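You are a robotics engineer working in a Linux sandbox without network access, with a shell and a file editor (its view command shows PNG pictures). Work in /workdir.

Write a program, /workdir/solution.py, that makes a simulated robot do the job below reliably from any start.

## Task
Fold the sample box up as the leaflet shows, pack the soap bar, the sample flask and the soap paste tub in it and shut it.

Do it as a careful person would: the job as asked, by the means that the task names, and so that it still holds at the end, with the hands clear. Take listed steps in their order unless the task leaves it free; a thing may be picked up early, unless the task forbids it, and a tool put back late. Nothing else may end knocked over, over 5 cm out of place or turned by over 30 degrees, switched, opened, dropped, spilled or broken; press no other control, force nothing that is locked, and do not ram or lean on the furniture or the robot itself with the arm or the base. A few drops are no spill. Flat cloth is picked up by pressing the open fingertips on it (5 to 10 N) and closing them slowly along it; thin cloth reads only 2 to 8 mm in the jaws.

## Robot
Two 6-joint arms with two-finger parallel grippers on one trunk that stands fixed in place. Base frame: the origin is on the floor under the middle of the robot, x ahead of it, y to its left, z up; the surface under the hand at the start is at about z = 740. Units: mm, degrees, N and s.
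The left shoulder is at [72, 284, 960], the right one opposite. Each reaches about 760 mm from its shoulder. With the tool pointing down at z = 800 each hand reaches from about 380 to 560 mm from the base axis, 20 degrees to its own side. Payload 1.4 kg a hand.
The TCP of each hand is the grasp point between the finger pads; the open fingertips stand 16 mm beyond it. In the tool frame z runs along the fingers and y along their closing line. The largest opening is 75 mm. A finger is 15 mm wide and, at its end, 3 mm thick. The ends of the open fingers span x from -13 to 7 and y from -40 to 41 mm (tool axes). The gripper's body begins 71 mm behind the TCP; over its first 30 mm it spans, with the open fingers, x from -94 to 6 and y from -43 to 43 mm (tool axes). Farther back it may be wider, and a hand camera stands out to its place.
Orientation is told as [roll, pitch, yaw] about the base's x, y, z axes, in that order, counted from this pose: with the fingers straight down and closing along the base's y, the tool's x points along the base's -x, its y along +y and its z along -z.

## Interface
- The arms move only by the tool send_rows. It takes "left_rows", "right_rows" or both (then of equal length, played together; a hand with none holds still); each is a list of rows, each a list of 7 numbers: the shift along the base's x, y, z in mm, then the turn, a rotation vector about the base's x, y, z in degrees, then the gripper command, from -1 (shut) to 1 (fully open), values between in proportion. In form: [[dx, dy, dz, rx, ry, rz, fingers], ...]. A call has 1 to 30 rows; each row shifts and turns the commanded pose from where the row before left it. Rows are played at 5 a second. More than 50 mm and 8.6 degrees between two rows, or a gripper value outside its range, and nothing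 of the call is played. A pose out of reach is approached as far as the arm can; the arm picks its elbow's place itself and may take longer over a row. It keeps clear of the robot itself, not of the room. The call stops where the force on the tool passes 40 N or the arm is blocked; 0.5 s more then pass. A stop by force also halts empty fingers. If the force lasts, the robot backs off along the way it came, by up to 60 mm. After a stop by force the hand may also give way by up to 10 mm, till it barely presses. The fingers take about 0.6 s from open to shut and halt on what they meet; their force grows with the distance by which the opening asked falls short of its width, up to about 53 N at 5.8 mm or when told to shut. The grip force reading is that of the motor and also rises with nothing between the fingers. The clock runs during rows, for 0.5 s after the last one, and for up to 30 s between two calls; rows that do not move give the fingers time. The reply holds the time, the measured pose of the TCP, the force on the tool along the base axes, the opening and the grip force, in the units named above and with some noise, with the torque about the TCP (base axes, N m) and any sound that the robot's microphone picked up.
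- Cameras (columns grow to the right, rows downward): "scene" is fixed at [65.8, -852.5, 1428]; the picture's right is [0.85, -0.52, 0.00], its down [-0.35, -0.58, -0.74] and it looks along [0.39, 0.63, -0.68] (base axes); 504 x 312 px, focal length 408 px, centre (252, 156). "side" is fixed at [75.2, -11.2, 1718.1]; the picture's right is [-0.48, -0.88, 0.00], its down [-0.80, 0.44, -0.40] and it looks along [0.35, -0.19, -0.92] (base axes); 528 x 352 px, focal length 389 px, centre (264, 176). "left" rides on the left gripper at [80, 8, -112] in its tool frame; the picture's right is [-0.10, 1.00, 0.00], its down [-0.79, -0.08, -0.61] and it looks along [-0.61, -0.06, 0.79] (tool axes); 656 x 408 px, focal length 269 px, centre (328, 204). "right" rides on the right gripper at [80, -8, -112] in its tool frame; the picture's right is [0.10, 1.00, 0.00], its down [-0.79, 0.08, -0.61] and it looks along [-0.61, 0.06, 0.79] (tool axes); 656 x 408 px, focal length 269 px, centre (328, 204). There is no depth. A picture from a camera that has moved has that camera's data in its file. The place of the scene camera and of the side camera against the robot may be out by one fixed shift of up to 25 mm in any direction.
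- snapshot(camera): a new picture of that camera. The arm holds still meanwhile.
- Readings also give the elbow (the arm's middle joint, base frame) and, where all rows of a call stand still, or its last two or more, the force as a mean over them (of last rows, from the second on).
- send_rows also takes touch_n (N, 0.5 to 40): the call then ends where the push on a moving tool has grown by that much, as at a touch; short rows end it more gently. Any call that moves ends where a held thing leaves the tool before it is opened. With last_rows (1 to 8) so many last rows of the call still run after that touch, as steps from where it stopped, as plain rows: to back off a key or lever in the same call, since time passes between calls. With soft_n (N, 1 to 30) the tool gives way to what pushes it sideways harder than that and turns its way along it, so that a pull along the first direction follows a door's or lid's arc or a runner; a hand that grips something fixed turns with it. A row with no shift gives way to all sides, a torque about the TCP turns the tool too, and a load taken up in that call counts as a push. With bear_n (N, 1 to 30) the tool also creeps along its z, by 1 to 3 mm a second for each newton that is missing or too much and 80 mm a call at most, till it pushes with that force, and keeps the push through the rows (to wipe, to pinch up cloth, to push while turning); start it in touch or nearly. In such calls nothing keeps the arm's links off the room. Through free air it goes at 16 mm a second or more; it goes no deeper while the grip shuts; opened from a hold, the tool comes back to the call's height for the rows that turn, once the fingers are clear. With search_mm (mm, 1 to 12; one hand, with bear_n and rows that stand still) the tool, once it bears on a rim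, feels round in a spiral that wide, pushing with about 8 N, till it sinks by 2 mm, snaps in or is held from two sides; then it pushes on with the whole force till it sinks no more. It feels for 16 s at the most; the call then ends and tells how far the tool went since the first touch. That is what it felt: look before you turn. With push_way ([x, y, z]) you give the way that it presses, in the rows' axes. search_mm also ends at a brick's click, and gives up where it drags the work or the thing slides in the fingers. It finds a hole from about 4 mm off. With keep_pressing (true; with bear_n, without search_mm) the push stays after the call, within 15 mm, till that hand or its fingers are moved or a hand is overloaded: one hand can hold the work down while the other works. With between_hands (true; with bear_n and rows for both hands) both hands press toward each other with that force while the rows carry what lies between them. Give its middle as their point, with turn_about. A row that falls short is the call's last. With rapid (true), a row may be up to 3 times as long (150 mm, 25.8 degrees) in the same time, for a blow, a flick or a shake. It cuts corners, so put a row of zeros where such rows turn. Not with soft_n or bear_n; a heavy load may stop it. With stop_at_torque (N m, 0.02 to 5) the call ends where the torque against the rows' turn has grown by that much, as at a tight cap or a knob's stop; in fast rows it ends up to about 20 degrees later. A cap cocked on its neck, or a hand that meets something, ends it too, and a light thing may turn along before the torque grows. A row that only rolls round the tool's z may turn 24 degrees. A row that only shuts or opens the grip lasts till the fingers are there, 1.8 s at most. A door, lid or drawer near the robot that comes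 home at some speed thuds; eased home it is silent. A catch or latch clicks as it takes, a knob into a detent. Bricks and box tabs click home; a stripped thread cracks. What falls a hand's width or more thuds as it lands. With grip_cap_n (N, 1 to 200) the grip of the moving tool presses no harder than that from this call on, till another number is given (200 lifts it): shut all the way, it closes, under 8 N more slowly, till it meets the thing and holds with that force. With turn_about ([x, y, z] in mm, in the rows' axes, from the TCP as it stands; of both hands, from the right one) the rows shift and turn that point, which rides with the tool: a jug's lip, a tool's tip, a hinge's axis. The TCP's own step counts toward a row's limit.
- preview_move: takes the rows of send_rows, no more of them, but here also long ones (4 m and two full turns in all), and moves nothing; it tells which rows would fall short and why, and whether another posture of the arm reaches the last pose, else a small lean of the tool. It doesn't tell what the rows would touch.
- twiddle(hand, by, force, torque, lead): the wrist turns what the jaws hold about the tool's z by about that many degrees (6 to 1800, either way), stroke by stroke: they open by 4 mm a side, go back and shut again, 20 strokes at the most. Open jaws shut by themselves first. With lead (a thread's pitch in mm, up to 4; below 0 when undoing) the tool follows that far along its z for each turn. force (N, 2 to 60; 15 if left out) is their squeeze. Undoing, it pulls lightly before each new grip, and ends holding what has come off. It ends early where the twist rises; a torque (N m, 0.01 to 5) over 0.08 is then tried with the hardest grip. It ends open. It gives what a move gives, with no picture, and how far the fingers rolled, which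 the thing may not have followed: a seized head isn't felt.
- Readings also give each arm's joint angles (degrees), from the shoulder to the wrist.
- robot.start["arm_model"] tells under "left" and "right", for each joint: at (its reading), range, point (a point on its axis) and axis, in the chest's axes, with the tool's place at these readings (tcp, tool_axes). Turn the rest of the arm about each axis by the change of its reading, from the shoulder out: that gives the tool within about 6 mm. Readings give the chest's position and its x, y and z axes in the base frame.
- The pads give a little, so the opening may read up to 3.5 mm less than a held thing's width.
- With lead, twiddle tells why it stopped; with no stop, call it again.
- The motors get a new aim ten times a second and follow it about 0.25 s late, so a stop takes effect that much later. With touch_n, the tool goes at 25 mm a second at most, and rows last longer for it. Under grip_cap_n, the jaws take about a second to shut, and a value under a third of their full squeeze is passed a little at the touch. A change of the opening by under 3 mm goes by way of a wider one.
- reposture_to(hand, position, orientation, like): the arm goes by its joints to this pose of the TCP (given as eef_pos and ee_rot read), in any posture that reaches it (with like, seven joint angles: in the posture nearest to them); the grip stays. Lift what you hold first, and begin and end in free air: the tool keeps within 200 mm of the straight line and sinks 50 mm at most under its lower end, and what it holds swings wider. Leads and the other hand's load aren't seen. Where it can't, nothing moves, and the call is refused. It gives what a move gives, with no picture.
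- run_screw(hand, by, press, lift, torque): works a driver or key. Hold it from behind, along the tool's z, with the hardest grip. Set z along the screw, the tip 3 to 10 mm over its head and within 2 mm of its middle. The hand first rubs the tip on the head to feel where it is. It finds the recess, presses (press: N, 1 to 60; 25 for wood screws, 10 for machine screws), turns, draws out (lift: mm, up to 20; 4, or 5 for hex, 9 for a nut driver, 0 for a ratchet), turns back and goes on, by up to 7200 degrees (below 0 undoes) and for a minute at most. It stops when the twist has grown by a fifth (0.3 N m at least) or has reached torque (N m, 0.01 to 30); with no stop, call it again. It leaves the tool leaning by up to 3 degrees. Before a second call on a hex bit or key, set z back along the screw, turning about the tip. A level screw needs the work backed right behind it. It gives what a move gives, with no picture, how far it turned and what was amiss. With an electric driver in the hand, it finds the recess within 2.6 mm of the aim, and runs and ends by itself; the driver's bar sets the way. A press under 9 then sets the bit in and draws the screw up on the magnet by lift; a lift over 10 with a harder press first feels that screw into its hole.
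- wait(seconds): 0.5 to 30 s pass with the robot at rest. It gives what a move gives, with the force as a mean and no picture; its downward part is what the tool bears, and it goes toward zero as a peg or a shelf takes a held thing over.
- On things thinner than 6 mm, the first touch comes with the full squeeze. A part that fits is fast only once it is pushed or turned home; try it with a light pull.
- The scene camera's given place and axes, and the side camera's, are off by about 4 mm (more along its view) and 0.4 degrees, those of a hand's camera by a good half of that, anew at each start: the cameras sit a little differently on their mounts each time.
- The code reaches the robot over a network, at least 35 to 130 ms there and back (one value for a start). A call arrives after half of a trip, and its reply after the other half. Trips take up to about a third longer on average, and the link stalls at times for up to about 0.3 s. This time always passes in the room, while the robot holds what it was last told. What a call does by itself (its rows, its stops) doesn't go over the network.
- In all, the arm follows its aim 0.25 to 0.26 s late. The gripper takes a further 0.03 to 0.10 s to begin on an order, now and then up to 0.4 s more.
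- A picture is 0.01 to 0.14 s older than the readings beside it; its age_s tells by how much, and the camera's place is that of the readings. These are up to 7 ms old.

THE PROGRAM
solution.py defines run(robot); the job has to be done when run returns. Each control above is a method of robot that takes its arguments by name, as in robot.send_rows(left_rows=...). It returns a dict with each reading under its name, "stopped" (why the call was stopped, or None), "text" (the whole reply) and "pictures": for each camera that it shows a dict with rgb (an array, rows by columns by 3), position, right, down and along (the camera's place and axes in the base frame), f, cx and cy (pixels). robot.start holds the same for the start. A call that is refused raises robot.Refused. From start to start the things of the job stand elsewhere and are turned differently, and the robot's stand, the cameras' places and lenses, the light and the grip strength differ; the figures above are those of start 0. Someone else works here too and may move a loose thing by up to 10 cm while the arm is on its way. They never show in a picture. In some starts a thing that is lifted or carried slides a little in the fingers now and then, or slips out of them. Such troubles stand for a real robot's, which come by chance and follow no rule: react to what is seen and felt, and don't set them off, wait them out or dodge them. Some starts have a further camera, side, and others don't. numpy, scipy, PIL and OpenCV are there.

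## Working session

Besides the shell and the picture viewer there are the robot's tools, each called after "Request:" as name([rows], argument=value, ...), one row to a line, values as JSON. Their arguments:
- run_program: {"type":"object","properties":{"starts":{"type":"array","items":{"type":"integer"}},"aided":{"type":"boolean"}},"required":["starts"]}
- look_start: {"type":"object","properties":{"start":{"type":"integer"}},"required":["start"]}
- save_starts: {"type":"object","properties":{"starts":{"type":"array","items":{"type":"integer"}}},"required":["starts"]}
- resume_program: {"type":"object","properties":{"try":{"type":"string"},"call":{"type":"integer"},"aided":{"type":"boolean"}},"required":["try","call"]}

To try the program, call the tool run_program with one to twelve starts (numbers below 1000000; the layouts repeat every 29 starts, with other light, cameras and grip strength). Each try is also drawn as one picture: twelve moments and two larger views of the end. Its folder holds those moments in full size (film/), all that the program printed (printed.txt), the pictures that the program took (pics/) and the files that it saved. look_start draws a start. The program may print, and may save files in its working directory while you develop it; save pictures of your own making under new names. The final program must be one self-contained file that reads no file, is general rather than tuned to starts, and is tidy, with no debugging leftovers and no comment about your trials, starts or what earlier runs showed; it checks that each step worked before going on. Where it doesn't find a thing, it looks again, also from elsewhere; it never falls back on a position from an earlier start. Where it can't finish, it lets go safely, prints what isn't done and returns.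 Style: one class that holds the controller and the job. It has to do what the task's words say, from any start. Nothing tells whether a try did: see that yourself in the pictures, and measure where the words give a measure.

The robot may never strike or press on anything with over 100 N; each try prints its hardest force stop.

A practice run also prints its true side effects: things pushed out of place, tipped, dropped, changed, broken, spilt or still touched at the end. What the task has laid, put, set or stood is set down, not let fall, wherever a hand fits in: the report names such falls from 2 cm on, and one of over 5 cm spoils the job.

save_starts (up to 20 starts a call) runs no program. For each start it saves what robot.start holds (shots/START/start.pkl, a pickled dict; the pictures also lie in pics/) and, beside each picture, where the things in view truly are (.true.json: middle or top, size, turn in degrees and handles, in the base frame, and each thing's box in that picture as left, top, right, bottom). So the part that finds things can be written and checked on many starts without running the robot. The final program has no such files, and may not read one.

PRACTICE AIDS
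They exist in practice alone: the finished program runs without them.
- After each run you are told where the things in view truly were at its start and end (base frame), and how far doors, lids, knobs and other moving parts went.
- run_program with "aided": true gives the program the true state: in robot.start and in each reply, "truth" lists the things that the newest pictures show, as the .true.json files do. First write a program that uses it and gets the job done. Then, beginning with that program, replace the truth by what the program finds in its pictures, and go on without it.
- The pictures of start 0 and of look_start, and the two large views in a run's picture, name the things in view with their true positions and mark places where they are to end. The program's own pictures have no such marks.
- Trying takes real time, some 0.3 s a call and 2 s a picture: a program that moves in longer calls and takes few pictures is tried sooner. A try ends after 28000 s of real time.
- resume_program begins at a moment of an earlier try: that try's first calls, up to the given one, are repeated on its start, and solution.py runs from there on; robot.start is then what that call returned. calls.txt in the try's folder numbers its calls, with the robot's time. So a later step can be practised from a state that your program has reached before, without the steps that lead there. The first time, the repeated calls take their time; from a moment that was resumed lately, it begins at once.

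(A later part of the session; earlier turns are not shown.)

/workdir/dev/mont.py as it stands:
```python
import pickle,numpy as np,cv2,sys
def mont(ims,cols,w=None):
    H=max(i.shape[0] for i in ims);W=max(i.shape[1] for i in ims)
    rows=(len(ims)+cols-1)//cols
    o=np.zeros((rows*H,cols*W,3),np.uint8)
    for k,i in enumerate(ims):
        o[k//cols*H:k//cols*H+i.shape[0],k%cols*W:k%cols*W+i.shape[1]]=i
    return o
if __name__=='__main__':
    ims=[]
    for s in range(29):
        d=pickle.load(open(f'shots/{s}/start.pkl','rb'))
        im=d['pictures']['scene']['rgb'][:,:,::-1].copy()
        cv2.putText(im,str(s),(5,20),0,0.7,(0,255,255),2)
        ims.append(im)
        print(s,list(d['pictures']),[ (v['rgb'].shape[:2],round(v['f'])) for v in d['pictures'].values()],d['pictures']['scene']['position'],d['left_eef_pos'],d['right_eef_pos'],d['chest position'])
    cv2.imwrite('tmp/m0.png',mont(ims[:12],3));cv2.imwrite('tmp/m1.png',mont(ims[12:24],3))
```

View /workdir/tmp/m0.png

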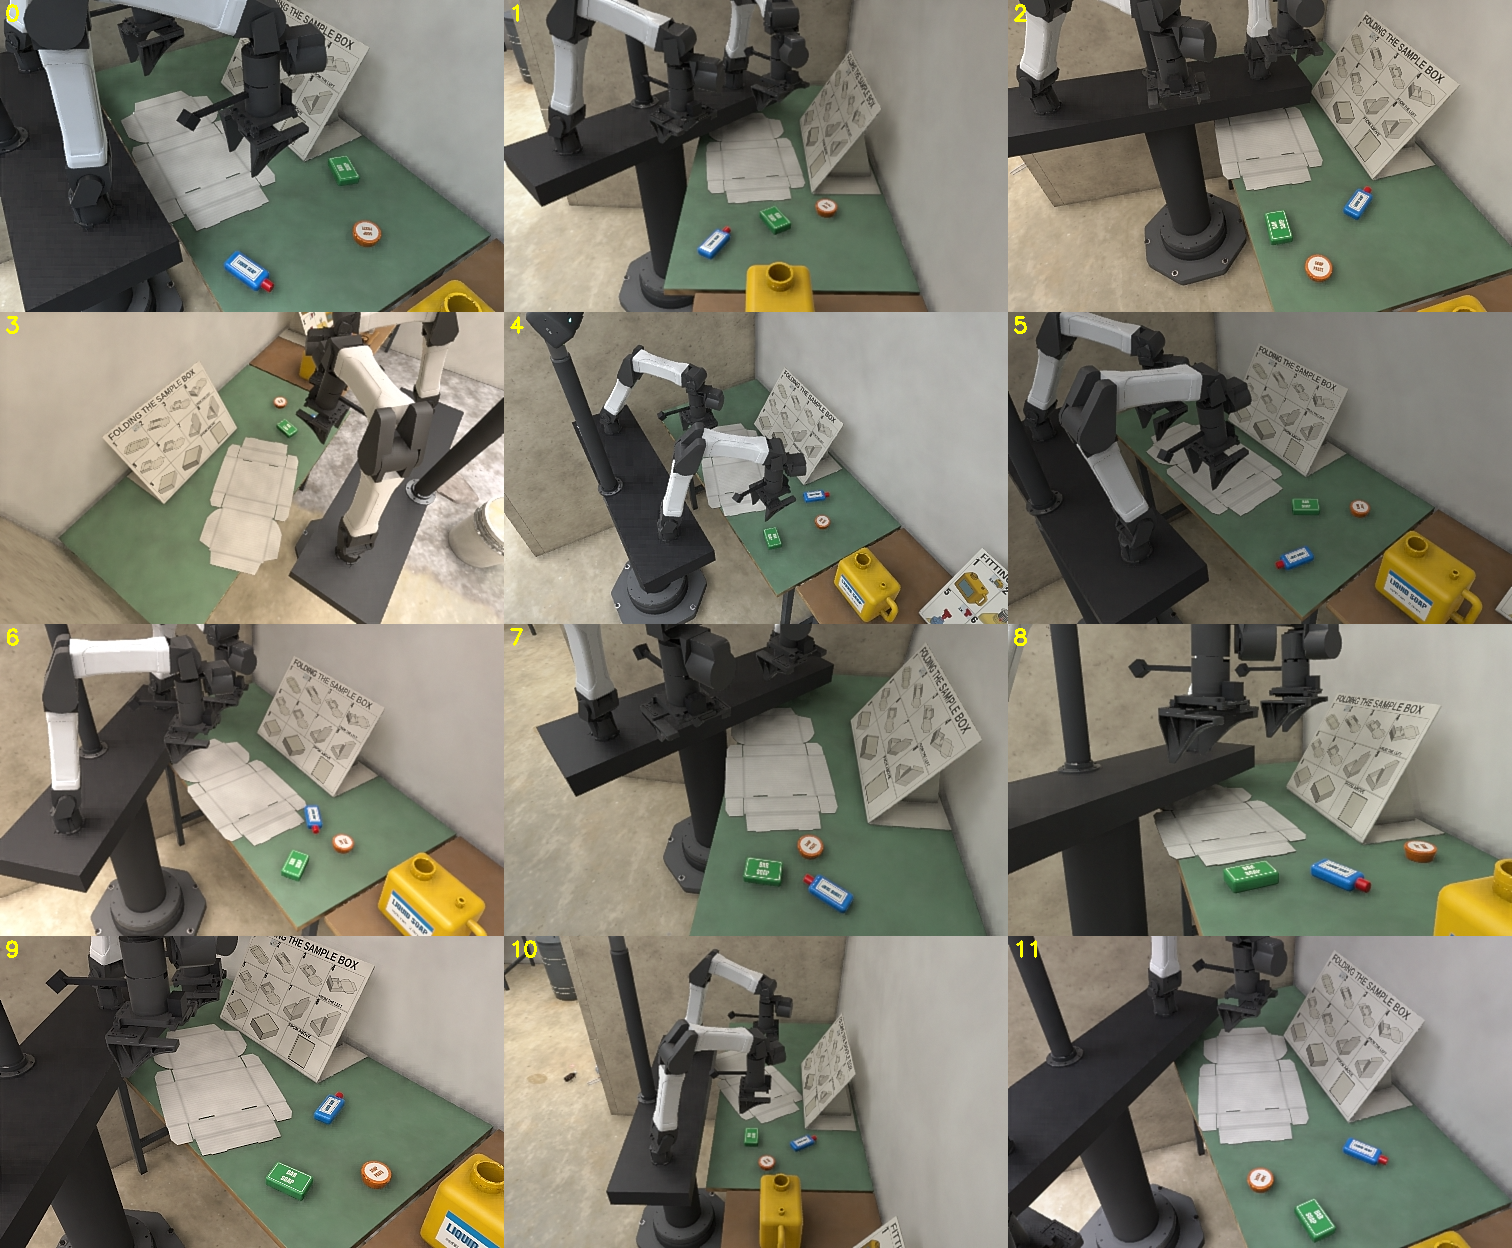

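```bash
cd /workdir; cat > solution.py <<'E'
import numpy as np, cv2
from scipy.spatial.transform import Rotation as Rot
def run(robot):
    s=robot.start
    print([m for m in dir(robot) if not m.startswith('_')])
    def go(h,p,e):
        r=robot.reposture_to(hand=h,position=p,orientation=e)
        print(r['text'])
        return r
    go('left',[300,300,1050],[0,0,0])
    for p,e in [([480,-150,1050],[0,-45,0]),([560,-200,1040],[0,-50,0]),([560,-100,1040],[0,-50,0]),([560,0,1040],[0,-50,0]),([540,0,960],[0,-50,0]),([540,-100,960],[0,-50,0]),([540,-200,960],[0,-50,0])]:
        try:
            go('right',p,e)
        except robot.Refused as x:
            print(x); continue
        r=robot.snapshot(camera='right')
        print(r.get('truth'))
    r=robot.send_rows(right_rows=[[-10,0,0,0,0,0,1]]*5)
    print(r['text'],list(r),list(r['pictures']))
E
```

```text
(no output)
```

Request:
run_program(starts=[0], aided=true)

```text
start 0: the program crashed; ended at 0 s after 1 calls; force stops 0; side effects: none; picture: runs/003_start0/film.png
truly, at the start (base frame, mm): sample box middle [324.0, -168.0, 741.0], turned -4.0 degrees; soap bar middle [595.0, -374.0, 751.0], turned 70.0 degrees; sample box inside top [324.0, -166.0, 743.0], turned -4.0 degrees; sample flask middle [267.0, -493.0, 750.0], turned -70.0 degrees; soap paste tub middle [512.0, -540.0, 750.0], turned 143.0 degrees; sample box inner wall middle [314.0, -329.0, 741.0], turned to 0.0 degrees (shut 90.0, open 0.0); sample box wall top middle [316.0, -302.0, 741.0], turned to -0.0 degrees (shut 90.0, open 0.0); sample box left back ear middle [215.0, -55.0, 741.0], turned to 0.0 degrees (shut 90.0, open 0.0); sample box front wall middle [317.0, -274.0, 741.0], turned to -0.0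 degrees (shut 90.0, open 0.0); sample box back wall middle [331.0, -62.0, 741.0], turned to -0.0 degrees (shut 90.0, open 0.0); sample box left lid wing middle [232.0, 49.0, 741.0], turned to 0.0 degrees (shut 90.0, open 0.0); sample box lid middle [338.0, 39.0, 741.0], turned to 0.0 degrees (shut 90.0, open 0.0); sample box right front ear middle [433.0, -282.0, 741.0], turned to -0.0 degrees (shut 90.0, open 0.0); sample box left front ear middle [202.0, -267.0, 741.0], turned to -0.0 degrees (shut 90.0, open 0.0); sample box left side middle [208.0, -160.0, 741.0], turned to 0.0 degrees (shut 90.0, open 0.0); sample box lid flap middle [344.0, 135.0, 741.0], turned to 0.0 degrees (shut 90.0, open 0.0)
truly, at the end (base frame, mm): sample box middle [324.0, -168.0, 741.0], turned -4.0 degrees; soap bar middle [595.0, -374.0, 751.0], turned 70.0 degrees; sample box inside top [324.0, -166.0, 743.0], turned -4.0 degrees; sample flask middle [267.0, -493.0, 750.0], turned -70.0 degrees; soap paste tub middle [512.0, -540.0, 750.0], turned 143.0 degrees; sample box inner wall middle [314.0, -329.0, 741.0], turned to 0.0 degrees (shut 90.0, open 0.0); sample box wall top middle [316.0, -302.0, 741.0], turned to -0.0 degrees (shut 90.0, open 0.0); sample box left back ear middle [215.0, -55.0, 741.0], turned to 0.0 degrees (shut 90.0, open 0.0); sample box front wall middle [317.0, -274.0, 741.0], turned to -0.0 degrees (shut 90.0, open 0.0); sample box back wall middle [331.0, -62.0, 741.0], turned to -0.0 degrees (shut 90.0, open 0.0); sample box left lid wing middle [232.0, 49.0, 741.0], turned to 0.0 degrees (shut 90.0, open 0.0); sample box lid middle [338.0, 39.0, 741.0], turned to 0.0 degrees (shut 90.0, open 0.0); sample box right front ear middle [433.0, -282.0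, 741.0], turned to -0.0 degrees (shut 90.0, open 0.0); sample box left front ear middle [202.0, -267.0, 741.0], turned to -0.0 degrees (shut 90.0, open 0.0); sample box left side middle [208.0, -160.0, 741.0], turned to 0.0 degrees (shut 90.0, open 0.0); sample box lid flap middle [344.0, 135.0, 741.0], turned to 0.0 degrees (shut 90.0, open 0.0)
truly, parts that move: sample box inner wall turns from 90 (shut) to 0 (open) degrees: 0 at the start, 0 to 0 on the way, 0 at the end; sample box wall top turns from 90 (shut) to 0 (open) degrees: -0 at the start, -0 to -0 on the way, -0 at the end; sample box left back ear turns from 90 (shut) to 0 (open) degrees: 0 at the start, 0 to 0 on the way, 0 at the end; sample box front wall turns from 90 (shut) to 0 (open) degrees: -0 at the start, -0 to -0 on the way, -0 at the end; sample box back wall turns from 90 (shut) to 0 (open) degrees: -0 at the start, -0 to -0 on the way, -0 at the end; sample box left lid wing turns from 90 (shut) to 0 (open) degrees: 0 at the start, 0 to 0 on the way, 0 at the end; sample box lid turns from 90 (shut) to 0 (open) degrees: 0 at the start, 0 to 0 on the way, 0 at the end; sample box right front ear turns from 90 (shut) to 0 (open) degrees: -0 at the start, -0 to -0 on the way, -0 at the end
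['Refused', 'start']
Traceback (most recent call last):
  File "solution.py", line 10, in run
    go('left',[300,300,1050],[0,0,0])
    ~~^^^^^^^^^^^^^^^^^^^^^^^^^^^^^^^
  File "solution.py", line 7, in go
    r=robot.reposture_to(hand=h,position=p,orientation=e)
Refused: it found no way there; nothing moved
```

```bash
cd /workdir; cat > dev/kin0.py <<'E'
import pickle,numpy as np
from scipy.spatial.transform import Rotation as Rot
np.set_printoptions(precision=2,suppress=True,linewidth=150)
def pose(m,q):
    R=np.eye(3);t=np.zeros(3);pts=[];axs=[]
    for i in range(7):
        a=np.array(m['axis'][i]);p=np.array(m['point'][i])
        pts.append(R@p+t);axs.append(R@a)
        if i==2: continue
        Q=Rot.from_rotvec(a/np.linalg.norm(a)*np.radians(q[i]-m['at'][i])).as_matrix()
        t=t+R@(p-Q@p);R=R@Q
    return np.array(pts),np.array(axs),R@np.array(m['tcp'])+t,R@np.array(m['tool_axes']).T
if __name__=='__main__':
  for s in (0,2,5):
    d=pickle.load(open(f'shots/{s}/start.pkl','rb'))
    for h in ('left','right'):
        m=d['arm_model'][h]
        p,a,t,R=pose(m,[0,0,0,90,0,90,0])
        print(h);print(np.c_[p,a]);print(t);print(R)
E
python3 dev/kin0.py; ls runs/003_start0 runs/003_start0/*
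```

```text
left
[[ 60.   300.   -40.9    0.     0.    -1.  ]
 [ 80.01 300.03   0.     0.     1.     0.  ]
 [ 80.01 300.03   0.     0.     0.     0.  ]
 [ 80.05 299.98 264.01   0.     1.    -0.  ]
 [325.04 299.98 323.99   0.     1.    -0.  ]
 [399.04 299.98 363.51   0.    -0.     1.  ]
 [434.34 299.95 323.98  -1.     0.     0.  ]]
[565.33 300.01 280.01]
[[-0.  0.  1.]
 [-0.  1. -0.]
 [-1. -0. -0.]]
right
[[  60.   -300.    -40.9     0.      0.      1.  ]
 [  79.99 -299.93   -0.      0.      1.      0.  ]
 [  79.99 -299.93   -0.      0.      0.      0.  ]
 [  80.01 -299.98  264.05    0.      1.     -0.  ]
 [ 324.97 -299.98  324.04    0.      1.     -0.  ]
 [ 399.02 -300.    363.57    0.     -0.     -1.  ]
 [ 434.27 -300.04  324.07    1.     -0.      0.  ]]
[ 565.28 -300.05  280.16]
[[ 0.  0.  1.]
 [ 0.  1. -0.]
 [-1.  0.  0.]]
left
[[ 60.   300.   -40.9    0.     0.    -1.  ]
 [ 80.   300.     0.    -0.     1.     0.  ]
 [ 80.   300.     0.     0.     0.     0.  ]
 [ 79.99 300.   264.03  -0.     1.     0.  ]
 [324.97 299.96 324.02  -0.     1.     0.  ]
 [398.96 300.06 363.58  -0.    -0.     1.  ]
 [434.28 300.   324.11  -1.    -0.     0.  ]]
[565.25 300.01 280.03]
[[-0. -0.  1.]
 [-0.  1.  0.]
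 [-1. -0. -0.]]
right
[[  60.   -300.    -40.9     0.      0.      1.  ]
 [  79.98 -299.94    0.     -0.      1.      0.  ]
 [  79.98 -299.94    0.      0.      0.      0.  ]
 [  80.03 -299.93  264.03   -0.      1.     -0.  ]
 [ 324.98 -299.96  324.02   -0.      1.     -0.  ]
 [ 399.04 -299.96  363.54   -0.     -0.     -1.  ]
 [ 434.28 -300.03  324.03    1.      0.     -0.  ]]
[ 565.29 -299.94  279.96]
[[-0. -0.  1.]
 [ 0.  1.  0.]
 [-1.  0. -0.]]
left
[[ 60.   300.   -40.9    0.     0.    -1.  ]
 [ 79.98 300.01   0.     0.     1.     0.  ]
 [ 79.98 300.01   0.     0.     0.     0.  ]
 [ 80.05 299.99 263.99   0.     1.     0.  ]
 [325.01 299.95 324.     0.     1.    -0.  ]
 [399.01 299.97 363.48  -0.     0.     1.  ]
 [434.32 300.   324.03  -1.     0.    -0.  ]]
[565.27 299.98 280.04]
[[ 0.  0.  1.]
 [-0.  1. -0.]
 [-1. -0.  0.]]
right
[[  60.   -300.    -40.9     0.      0.      1.  ]
 [  80.   -299.94    0.     -0.      1.      0.  ]
 [  80.   -299.94    0.      0.      0.      0.  ]
 [  80.05 -300.01  264.05   -0.      1.     -0.  ]
 [ 325.03 -300.    323.99   -0.      1.      0.  ]
 [ 399.06 -299.97  363.46   -0.     -0.     -1.  ]
 [ 434.34 -299.94  323.95    1.     -0.     -0.  ]]
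[ 565.3  -299.99  279.96]
[[-0. -0.  1.]
 [-0.  1. -0.]
 [-1.  0. -0.]]
runs/003_start0/film.png
runs/003_start0/printed.txt
runs/003_start0/solution.py

runs/003_start0:
film
film.png
pics
printed.txt
solution.py

runs/003_start0/film:
00_0s.png
01_0s.png
02_0s.png
03_0s.png
04_0s.png
05_0s.png
06_0s.png
07_0s.png
08_0s.png
09_0s.png
10_0s.png
11_0s.png

runs/003_start0/pics:
000_left.json
000_left.png
000_right.json
000_right.png
000_scene.json
000_scene.png
000_side.json
000_side.png
```

View /workdir/runs/003_start0/film.png

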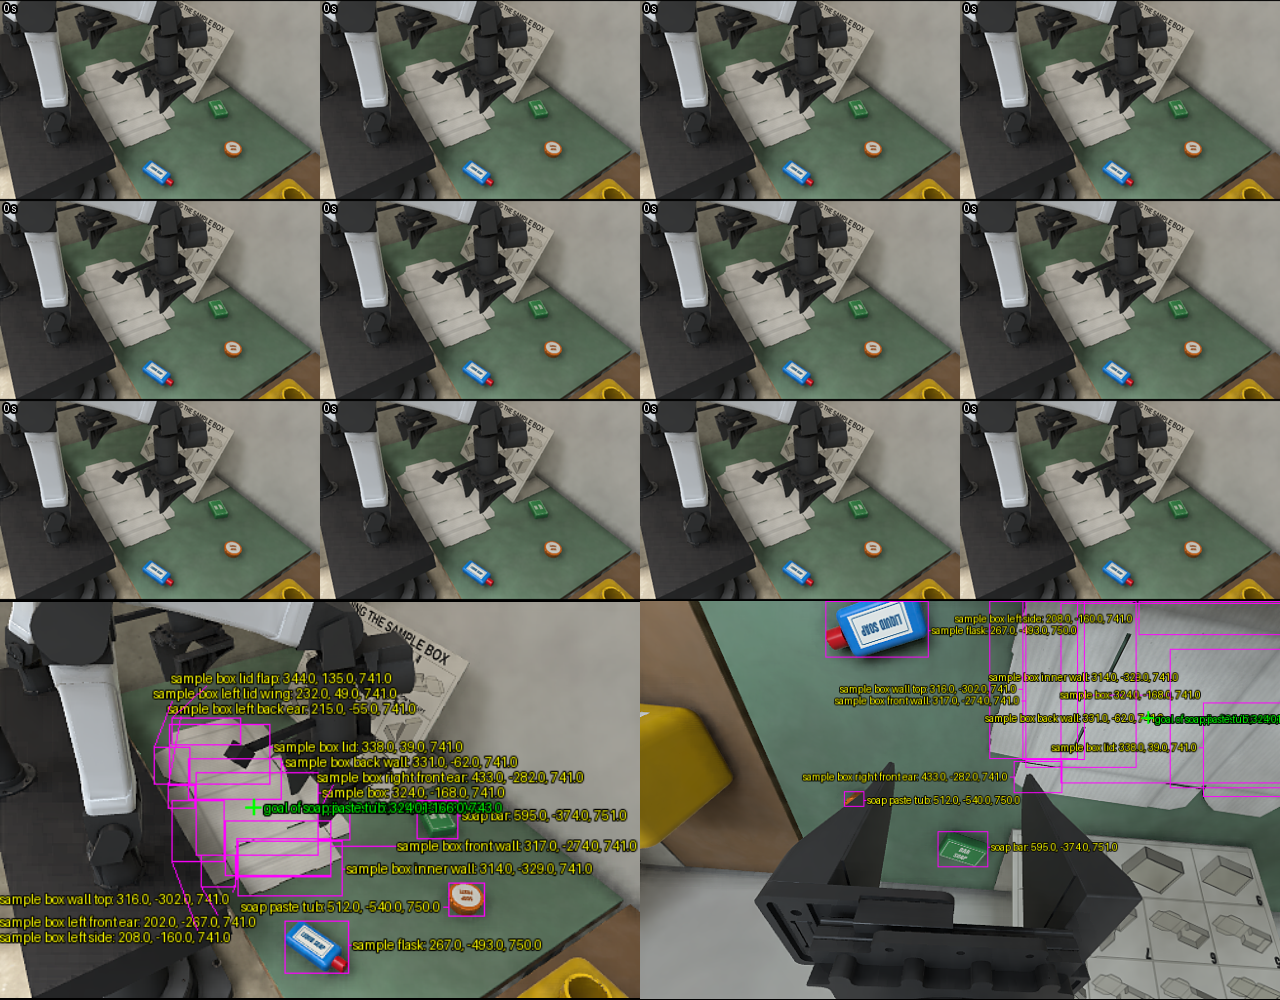

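```bash
cd /workdir; cat > dev/kin.py <<'E'
import numpy as np
from scipy.spatial.transform import Rotation as Rot
DOWN=np.diag([-1.,1.,-1.])
def rpy(e): return Rot.from_euler('xyz',e,degrees=True).as_matrix()@DOWN
LIM=np.array([[-148,173],[-88,118],[2,175],[-88,88],[2,178],[-118,118]],float)
def ik(hand,p,R):
    s=1 if hand=='left' else -1
    w=np.asarray(p)-44*R[:,0]-166.3*R[:,2]-[60,300*s,960]
    yaw=np.arctan2(w[1],w[0])
    L=Rot.from_euler('z',-yaw).as_matrix()@R
    z=L[:,2]
    phi=np.arctan2(-z[2],z[0]);psi=np.arcsin(np.clip(z[1],-1,1))
    if phi<-np.pi/2: phi+=2*np.pi
    r=np.hypot(w[0],w[1])-20-74*np.cos(phi);h=w[2]+74*np.sin(phi)
    a=264.;b=np.hypot(245,60);d=np.hypot(r,h)
    c=(d*d-a*a-b*b)/(2*a*b)
    if abs(c)>1: return None
    e=np.arccos(c)
    q2=np.arctan2(r,h)-np.arctan2(b*np.sin(e),a+b*np.cos(e))
    q4=e+np.arctan2(60,245)
    q5=phi-(q2+q4-np.pi/2)
    M=(Rot.from_euler('y',phi)*Rot.from_euler('z',psi)).as_matrix().T@L
    roll=np.arctan2(M[2,1],M[1,1])
    return np.degrees([-s*yaw,q2,q4,q5,np.pi/2+s*psi,-s*roll])
def margin(q):
    if q is None: return -99
    return min((q-LIM[:,0]).min(),(LIM[:,1]-q).min())
if __name__=='__main__':
    import pickle
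    np.set_printoptions(precision=1,suppress=True)
    for s in (0,2,5):
        d=pickle.load(open(f'shots/{s}/start.pkl','rb'))
        for h in ('left','right'):
            print(ik(h,d[h+'_eef_pos'],rpy(d[h+'_ee_rot'])),d[h+'_joint angles'])
    from kin0 import pose
    for h in ('left','right'):
        q=[20,30,0,100,-20,60,40]
        _,_,t,R=pose(d['arm_model'][h],q);print(ik(h,t+[0,0,960],R))
    for p,e in [([480,-150,1050],[0,-45,0]),([560,-200,1040],[0,-50,0]),([540,0,960],[0,-50,0])]:
        print(ik('right',p,rpy(e)))
E
python3 dev/kin.py
cat > solution.py <<'E'
import numpy as np, cv2
from scipy.spatial.transform import Rotation as Rot
DOWN=np.diag([-1.,1.,-1.])
def rpy(e): return Rot.from_euler('xyz',e,degrees=True).as_matrix()@DOWN
def run(robot):
    s=robot.start
    cmd={h:[np.array(s[h+'_eef_pos']),rpy(s[h+'_ee_rot'])] for h in ('left','right')}
    def go(h,p,e,g=1):
        p0,R0=cmd[h];R=rpy(e);d=np.array(p)-p0;w=Rot.from_matrix(R@R0.T).as_rotvec(degrees=True)
        n=int(max(np.linalg.norm(d)/25,np.linalg.norm(w)/6))+1
        r=robot.send_rows(**{h+'_rows':[list(d/n)+list(w/n)+[g]]*n})
        cmd[h]=[np.array(p,float),R]
        print(p,e,r['text'],list(r['pictures']))
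        return r
    go('left',[350,250,980],[0,0,0])
    for p,e in [([440,-150,1080],[0,-45,0]),([500,-200,1080],[0,-50,0]),([500,-100,1080],[0,-50,0]),([500,0,1080],[0,-50,0]),([490,0,980],[0,-50,0]),([490,-100,980],[0,-50,0]),([490,-200,980],[0,-50,0])]:
        go('right',p,e)
        r=robot.snapshot(camera='right')
        print([t for t in r.get('truth') if 'leaf' in t['name']])
E
```

```text
[51.8 32.1 64.8 83.7 89.9 50.8] [51.8, 32.1, 0.0, 64.7, 83.6, 89.9, 50.7]
[-17.4   8.4 102.5  68.9  90.7 -17.8] [-17.4, 8.4, 0.0, 102.5, 68.8, 90.7, -17.7]
[ -1.1  -8.7 107.1  81.1  89.8  -2.3] [-1.2, -8.7, 0.0, 107.2, 81.1, 89.8, -2.4]
[54.  35.9 64.  80.2 90.2 53. ] [54.0, 35.9, 0.0, 64.0, 80.1, 90.2, 52.9]
[50.9 29.6 73.1 76.4 90.4 49.8] [50.9, 29.6, 0.0, 73.1, 76.4, 90.4, 49.8]
[  0.7  -6.  111.4  74.4  89.5   0.2] [0.7, -6.0, 0.0, 111.4, 74.5, 89.5, 0.2]
[ 20.    30.   100.   -20.    59.99  40.  ]
[ 20.    30.   100.01 -20.    60.    40.  ]
[ 24.22   9.99  86.16  41.48 106.86  17.64]
[ 14.01  18.94  80.43  31.48 100.68   9.11]
[ 38.23  37.96  68.87  30.05 118.29  26.85]
```

Request:
run_program(starts=[0], aided=true)

```text
start 0: the program ran to its end; ended at 17 s after 15 calls; force stops 0; side effects: none; picture: runs/004_start0/film.png
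truly, at the start (base frame, mm): sample box middle [324.0, -168.0, 741.0], turned -4.0 degrees; soap bar middle [595.0, -374.0, 751.0], turned 70.0 degrees; sample box inside top [324.0, -166.0, 743.0], turned -4.0 degrees; sample flask middle [267.0, -493.0, 750.0], turned -70.0 degrees; soap paste tub middle [512.0, -540.0, 750.0], turned 143.0 degrees; sample box inner wall middle [314.0, -329.0, 741.0], turned to 0.0 degrees (shut 90.0, open 0.0); sample box wall top middle [316.0, -302.0, 741.0], turned to -0.0 degrees (shut 90.0, open 0.0); sample box left back ear middle [215.0, -55.0, 741.0], turned to 0.0 degrees (shut 90.0, open 0.0); sample box front wall middle [317.0, -274.0, 741.0], turned to -0.0 degrees (shut 90.0, open 0.0); sample box back wall middle [331.0, -62.0, 741.0], turned to -0.0 degrees (shut 90.0, open 0.0); sample box left lid wing middle [232.0, 49.0, 741.0], turned to 0.0 degrees (shut 90.0, open 0.0); sample box lid middle [338.0, 39.0, 741.0], turned to 0.0 degrees (shut 90.0, open 0.0); sample box right front ear middle [433.0, -282.0, 741.0], turned to -0.0 degrees (shut 90.0, open 0.0); sample box left front ear middle [202.0, -267.0, 741.0], turned to -0.0 degrees (shut 90.0, open 0.0); sample box left side middle [208.0, -160.0, 741.0], turned to 0.0 degrees (shut 90.0, open 0.0); sample box lid flap middle [344.0, 135.0, 741.0], turned to 0.0 degrees (shut 90.0, open 0.0)
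truly, at the end (base frame, mm): sample box middle [324.0, -168.0, 741.0], turned -4.0 degrees; soap bar middle [595.0, -374.0, 751.0], turned 70.0 degrees; sample box inside top [324.0, -166.0, 743.0], turned -4.0 degrees; sample flask middle [267.0, -493.0, 750.0], turned -70.0 degrees; soap paste tub middle [512.0, -540.0, 750.0], turned 143.0 degrees; box folding leaflet middle [635.0, -84.0, 873.0], turned -90.0 degrees; sample box right side middle [440.0, -175.0, 741.0], turned to 0.0 degrees (shut 90.0, open 0.0); sample box right front ear middle [433.0, -282.0, 741.0], turned to -0.0 degrees (shut 90.0, open 0.0); sample box lid flap middle [344.0, 135.0, 741.0], turned to 0.0 degrees (shut 90.0, open 0.0); sample box right back ear middle [447.0, -70.0, 741.0], turned to 0.0 degrees (shut 90.0, open 0.0); sample box front wall middle [317.0, -274.0, 741.0], turned to -0.0 degrees (shut 90.0, open 0.0); sample box wall top middle [316.0, -302.0, 741.0], turned to -0.0 degrees (shut 90.0, open 0.0); sample box lid middle [338.0, 39.0, 741.0], turned to 0.0 degrees (shut 90.0, open 0.0); sample box back wall middle [331.0, -62.0, 741.0], turned to -0.0 degrees (shut 90.0, open 0.0); sample box inner wall middle [314.0, -329.0, 741.0], turned to 0.0 degrees (shut 90.0, open 0.0); sample box left lid wing middle [232.0, 49.0, 741.0], turned to 0.0 degrees (shut 90.0, open 0.0)
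truly, parts that move: sample box inner wall turns from 90 (shut) to 0 (open) degrees: 0 at the start, 0 to 0 on the way, 0 at the end; sample box wall top turns from 90 (shut) to 0 (open) degrees: -0 at the start, -0 to -0 on the way, -0 at the end; sample box left back ear turns from 90 (shut) to 0 (open) degrees: 0 at the start, 0 to 0 on the way, 0 at the end; sample box front wall turns from 90 (shut) to 0 (open) degrees: -0 at the start, -0 to -0 on the way, -0 at the end; sample box back wall turns from 90 (shut) to 0 (open) degrees: -0 at the start, -0 to -0 on the way, -0 at the end; sample box left lid wing turns from 90 (shut) to 0 (open) degrees: 0 at the start, 0 to 0 on the way, 0 at the end; sample box lid turns from 90 (shut) to 0 (open) degrees: 0 at the start, 0 to 0 on the way, 0 at the end; sample box right front ear turns from 90 (shut) to 0 (open) degrees: -0 at the start, -0 to -0 on the way, -0 at the end
 [8.8, 14.9, 0.0, 88.7, 77.7, 90.1, 9.2]
left_elbow: [148.1, 286.9, 1215.8]
right_eef_pos: [487.2, -5.1, 965.2]
right_ee_rot: [-2.9, -47.0, 2.7]
right_ft_force: [4.6, 3.2, 0.7]
right_ft_torque: [-0.05, 0.07, 0.04]
right_width: 75.1
right_gripper_force: 0.1
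right_joint angles: [41.7, 30.1, 0.0, 78.1, 33.6, 120.0, 29.8]
right_elbow: [174.4, -198.2, 1190.3]
right joints allow a turn about the tool's z of: [80.0, -150.0]
chest position: [0.1, 0.1, 959.9]
chest axes: [[1.0, 0.0, 0.0], [0.0, 1.0, 0.0], [0.0, 0.0, 1.0]] []
[{'name': 'box folding leaflet', 'centre': [635.0, -84.0, 873.0], 'size': [420.0, 193.0, 265.0], 'yaw': -90.0, 'tilt': 0, 'foot_top_z': [740.0, 1005.0]}]
[490, -100, 980] [0, -50, 0] clock: 14.7
left_eef_pos: [346.6, 249.0, 976.8]
left_ee_rot: [0.3, 1.3, 0.5]
left_ft_force: [0.1, -0.2, -0.9]
left_ft_torque: [0.05, 0.0, 0.04]
left_width: 75.0
left_gripper_force: 0.0
left_joint angles: [8.8, 14.9, 0.0, 88.7, 77.7, 90.1, 9.2]
left_elbow: [148.1, 286.9, 1215.8]
right_eef_pos: [488.3, -100.7, 970.0]
right_ee_rot: [-1.7, -48.5, 0.0]
right_ft_force: [4.3, 2.6, 1.6]
right_ft_torque: [0.0, 0.05, -0.02]
right_width: 75.1
right_gripper_force: 0.1
right_joint angles: [31.5, 15.9, 0.0, 98.6, 22.3, 114.7, 22.4]
right_elbow: [137.3, -254.3, 1217.1]
right joints allow a turn about the tool's z of: [90.0, -140.0]
chest position: [0.1, 0.1, 959.9]
chest axes: [[1.0, 0.0, 0.0], [0.0, 1.0, 0.0], [0.0, 0.0, 1.0]] []
[{'name': 'box folding leaflet', 'centre': [635.0, -84.0, 873.0], 'size': [420.0, 193.0, 265.0], 'yaw': -90.0, 'tilt': 0, 'foot_top_z': [740.0, 1005.0]}]
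[490, -200, 980] [0, -50, 0] clock: 16.4
left_eef_pos: [346.7, 249.0, 976.9]
left_ee_rot: [0.3, 1.3, 0.5]
left_ft_force: [-0.2, -0.7, -0.8]
left_ft_torque: [-0.01, 0.01, 0.08]
left_width: 75.0
left_gripper_force: 0.1
left_joint angles: [8.8, 14.9, 0.0, 88.7, 77.7, 90.1, 9.2]
left_elbow: [148.1, 286.9, 1215.8]
right_eef_pos: [489.8, -200.8, 972.0]
right_ee_rot: [-0.9, -48.5, -0.8]
right_ft_force: [3.6, 1.1, 0.7]
right_ft_torque: [0.01, 0.03, -0.02]
right_width: 75.1
right_gripper_force: 0.1
right_joint angles: [17.1, 6.6, 0.0, 110.2, 16.3, 104.2, 12.2]
right_elbow: [106.7, -284.5, 1219.6]
right joints allow a turn about the tool's z of: [110.0, -130.0]
chest position: [0.1, 0.1, 959.9]
chest axes: [[1.0, 0.0, 0.0], [0.0, 1.0, 0.0], [0.0, 0.0, 1.0]] []
[{'name': 'box folding leaflet', 'centre': [635.0, -84.0, 873.0], 'size': [420.0, 193.0, 265.0], 'yaw': -90.0, 'tilt': 0, 'foot_top_z': [740.0, 1005.0]}]
```

```bash
cd /workdir; ls runs/004_start0/pics; cat runs/004_start0/calls.txt | head; python3 - <<'E'
import cv2,glob,sys
sys.path.insert(0,'dev')
from mont import mont
fs=sorted(glob.glob('runs/004_start0/pics/*_right.png'))[2:]
cv2.imwrite('tmp/m.png',mont([cv2.rotate(cv2.imread(f),cv2.ROTATE_180) for f in fs],3))
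E
```

```text
000_left.json
000_left.png
000_right.json
000_right.png
000_scene.json
000_scene.png
000_side.json
000_side.png
004_right.json
004_right.png
006_right.json
006_right.png
008_right.json
008_right.png
011_right.json
011_right.png
013_right.json
013_right.png
015_right.json
015_right.png
018_right.json
018_right.png
1 3.0 s send_rows
2 6.2 s send_rows
3 6.3 s snapshot
4 7.7 s send_rows
5 7.8 s snapshot
6 9.4 s send_rows
7 9.6 s snapshot
8 11.3 s send_rows
9 11.4 s snapshot
10 13.0 s send_rows
```

View /workdir/tmp/m.png

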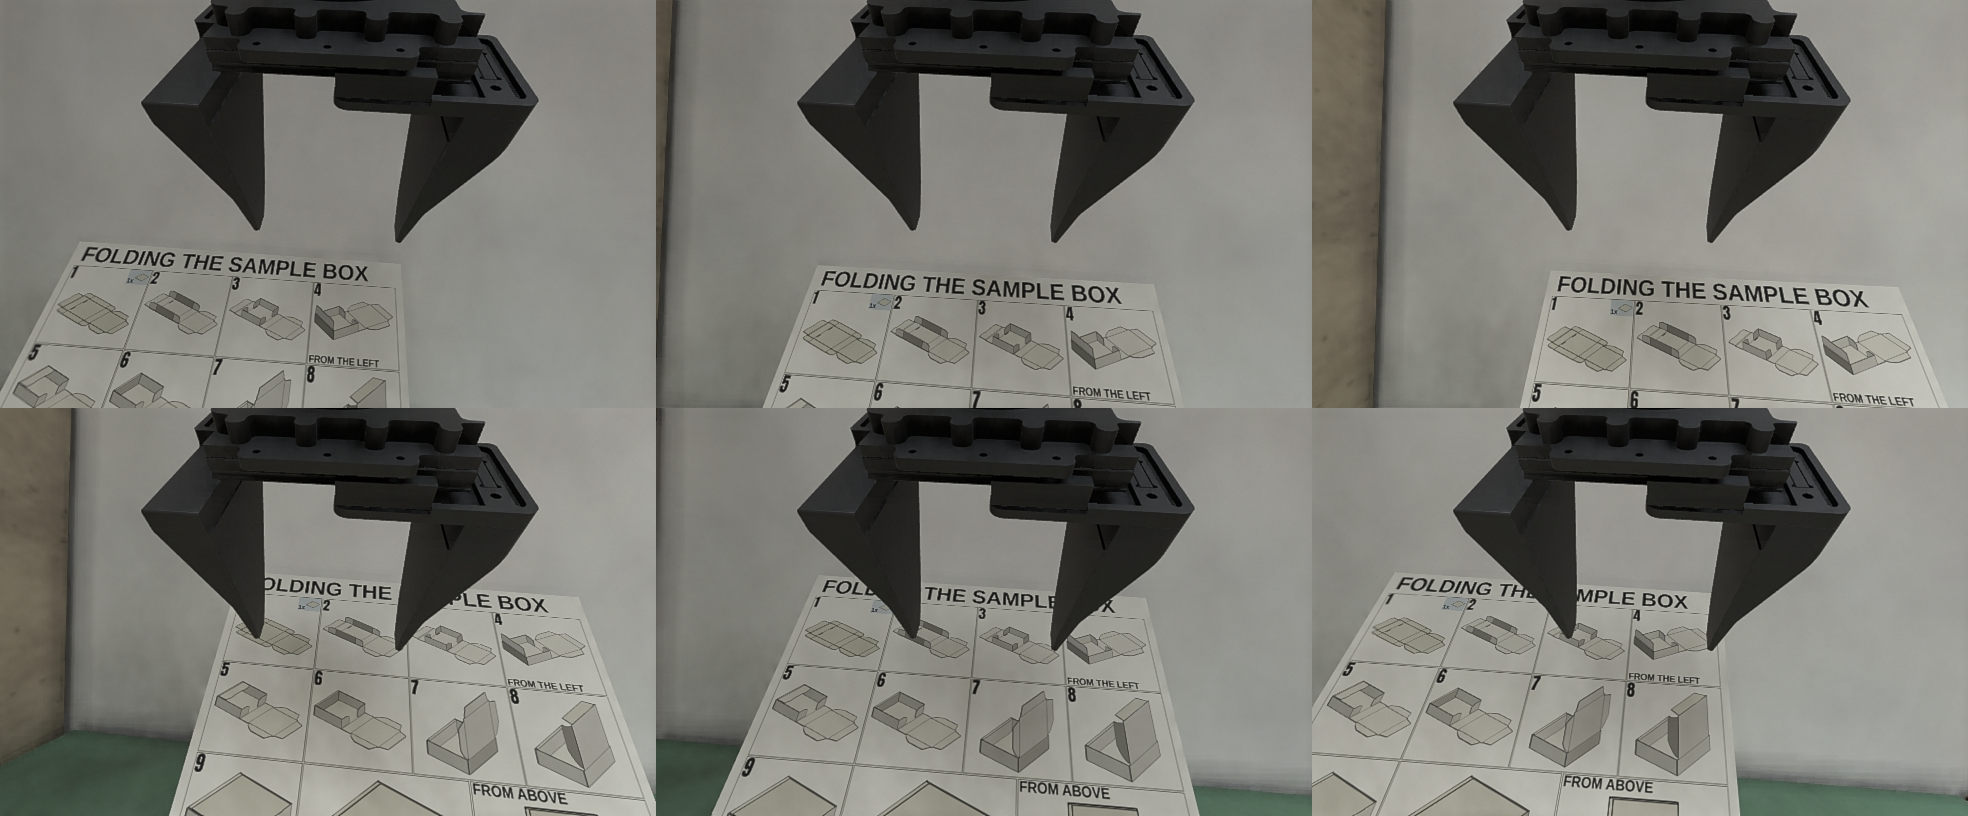

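```bash
cd /workdir; python3 - <<'E'
import cv2,glob,sys,numpy as np
sys.path.insert(0,'dev')
from mont import mont
a=cv2.rotate(cv2.imread('runs/004_start0/pics/008_right.png'),cv2.ROTATE_180)[280:408,120:530]
b=cv2.rotate(cv2.imread('runs/004_start0/pics/015_right.png'),cv2.ROTATE_180)[240:408,80:570]
cv2.imwrite('tmp/m.png',mont([cv2.resize(x,None,fx=3.5,fy=3.5,interpolation=cv2.INTER_CUBIC) for x in (a,b)],1))
E
```

```text
(no output)
```

View /workdir/tmp/m.png

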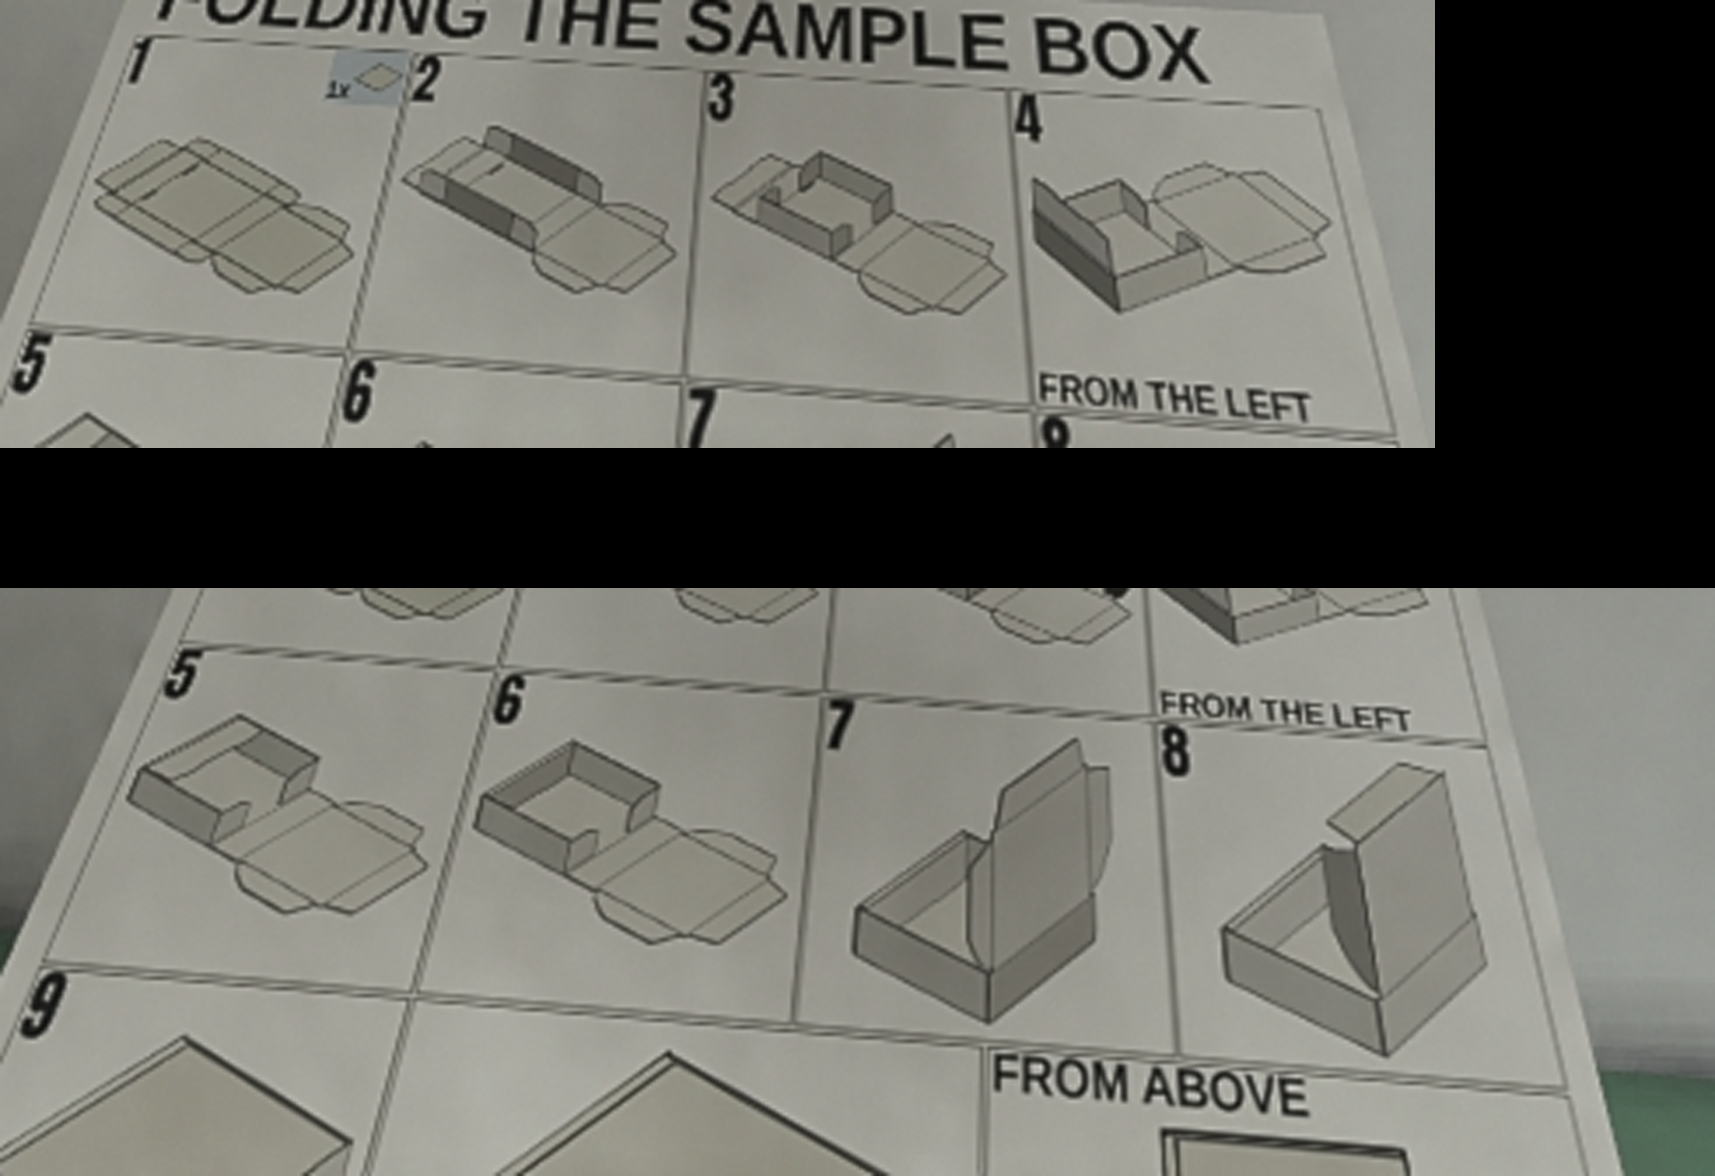

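```bash
cd /workdir; python3 -c "import mujoco" ; python3 -c "import matplotlib"; which gcc g++ cc
cat > dev/lib0.py <<'E'
import numpy as np, cv2, pickle, time
from scipy.spatial.transform import Rotation as Rot
np.set_printoptions(precision=1,suppress=True,linewidth=200)
DOWN=np.diag([-1.,1.,-1.])
def rpy(e): return Rot.from_euler('xyz',e,degrees=True).as_matrix()@DOWN
def rv(a,d): return Rot.from_rotvec(np.array(a,float)/np.linalg.norm(a)*d,degrees=True).as_matrix()
SH={'inner wall':'iw','wall top':'wt','front wall':'fw','back wall':'bw','lid':'lid','lid flap':'flap','left side':'Ls','right side':'Rs','left front ear':'Lfe','right front ear':'Rfe','left back ear':'Lbe','right back ear':'Rbe','left lid wing':'Lw','right lid wing':'Rw'}
class C:
    def __init__(s,robot):
        s.robot=robot;s.r=robot.start;s.log=open('log.txt','w');s.n=0
        s.cmd={h:[np.array(s.r[h+'_eef_pos']),rpy(s.r[h+'_ee_rot']),s.r[h+'_width']] for h in ('left','right')}
    def p(s,*a):
        print(*a,file=s.log,flush=True)
    def pos(s,h): return np.array(s.r[h+'_eef_pos'])
    def truth(s):
        o=[]
        for t in s.r.get('truth',[]):
            n=t['name'].replace('sample box ','')
            if n in SH and abs(t['now'])>0.5: o.append('%s=%g'%(SH[n],t['now']))
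            if t['name']=='sample box': o.append('box %s %s t%s'%(t['centre'],t['yaw'],t['tilt']))
        return ' '.join(o)
    def rows(s,h,p,R=None,g=None,v=25,w=6):
        p0,R0,g0=s.cmd[h];R=R0 if R is None else R;g=g0 if g is None else g;p=p0 if p is None else np.array(p,float)
        d=p-p0;t=Rot.from_matrix(R@R0.T).as_rotvec(degrees=True)
        n=int(max(np.linalg.norm(d)/v,np.linalg.norm(t)/w))+1
        s.cmd[h]=[p,R,g]
        return [list(d/n)+list(t/n)+[float(np.clip(g/37.5-1,-1,1))]]*n
    def send(s,h,rows,**k):
        for i in range(0,len(rows),30):
            s.r=s.robot.send_rows(**{h+'_rows':rows[i:i+30]},**k)
        r=s.r
        extra=[l for l in r['text'].split('\n') if not l.startswith(('left_','right_','chest','clock','left joints','right joints'))]
        s.p(r['clock'],h,'cmd',s.cmd[h][0],'err',s.pos(h)-s.cmd[h][0],'rerr',Rot.from_matrix(rpy(r[h+'_ee_rot'])@s.cmd[h][1].T).as_rotvec(degrees=True),'F',r[h+'_ft_force'],'w',r[h+'_width'],r['stopped'] or '',extra or '',s.truth())
    def go(s,h,p,R=None,g=None,v=25,w=6,**k):
        s.send(h,s.rows(h,p,R,g,v,w),**k)
    def snap(s,c,name=None):
        s.r=s.robot.snapshot(camera=c);s.n+=1
        pickle.dump(s.r,open('s%02d_%s.pkl'%(s.n,name or c),'wb'))
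        s.p('snap',s.n,c,s.truth())
E
cat > dev/e1.py <<'E'
def run(robot):
    c=C(robot);t=time.time()
    c.go('left',[350,300,980],rpy([0,0,0]))
    for p in ([330,-270,830],[330,-130,830],[300,0,830]):
        c.go('right',p,rpy([0,15,0]));c.snap('right')
    c.go('right',[400,-270,830],rpy([0,5,0]));c.snap('right')
    c.go('right',[400,-330,900],rpy([0,0,0]))
    for p in ([360,80,840],[400,60,820]):
        c.go('left',p,rpy([0,10,0]));c.snap('left')
    c.go('left',[350,130,900],rpy([0,-60,-90]))
    for e,g in (([0,0,0],0),([0,0,45],0),([0,0,90],0),([0,0,90],75),([0,0,-60],75)):
        c.go('right',[350,-20,850],rpy(e),g);c.go('right',None);c.snap('left')
    c.snap('scene')
    print(time.time()-t)
E
cat dev/lib0.py dev/e1.py > solution.py
```

```text
Traceback (most recent call last):
  File "<string>", line 1, in <module>
    import matplotlib
ModuleNotFoundError: No module named 'matplotlib'
which: no gcc in (/usr/local/sbin:/usr/local/bin:/usr/sbin:/usr/bin:/sbin:/bin)
which: no g++ in (/usr/local/sbin:/usr/local/bin:/usr/sbin:/usr/bin:/sbin:/bin)
which: no cc in (/usr/local/sbin:/usr/local/bin:/usr/sbin:/usr/bin:/sbin:/bin)
```

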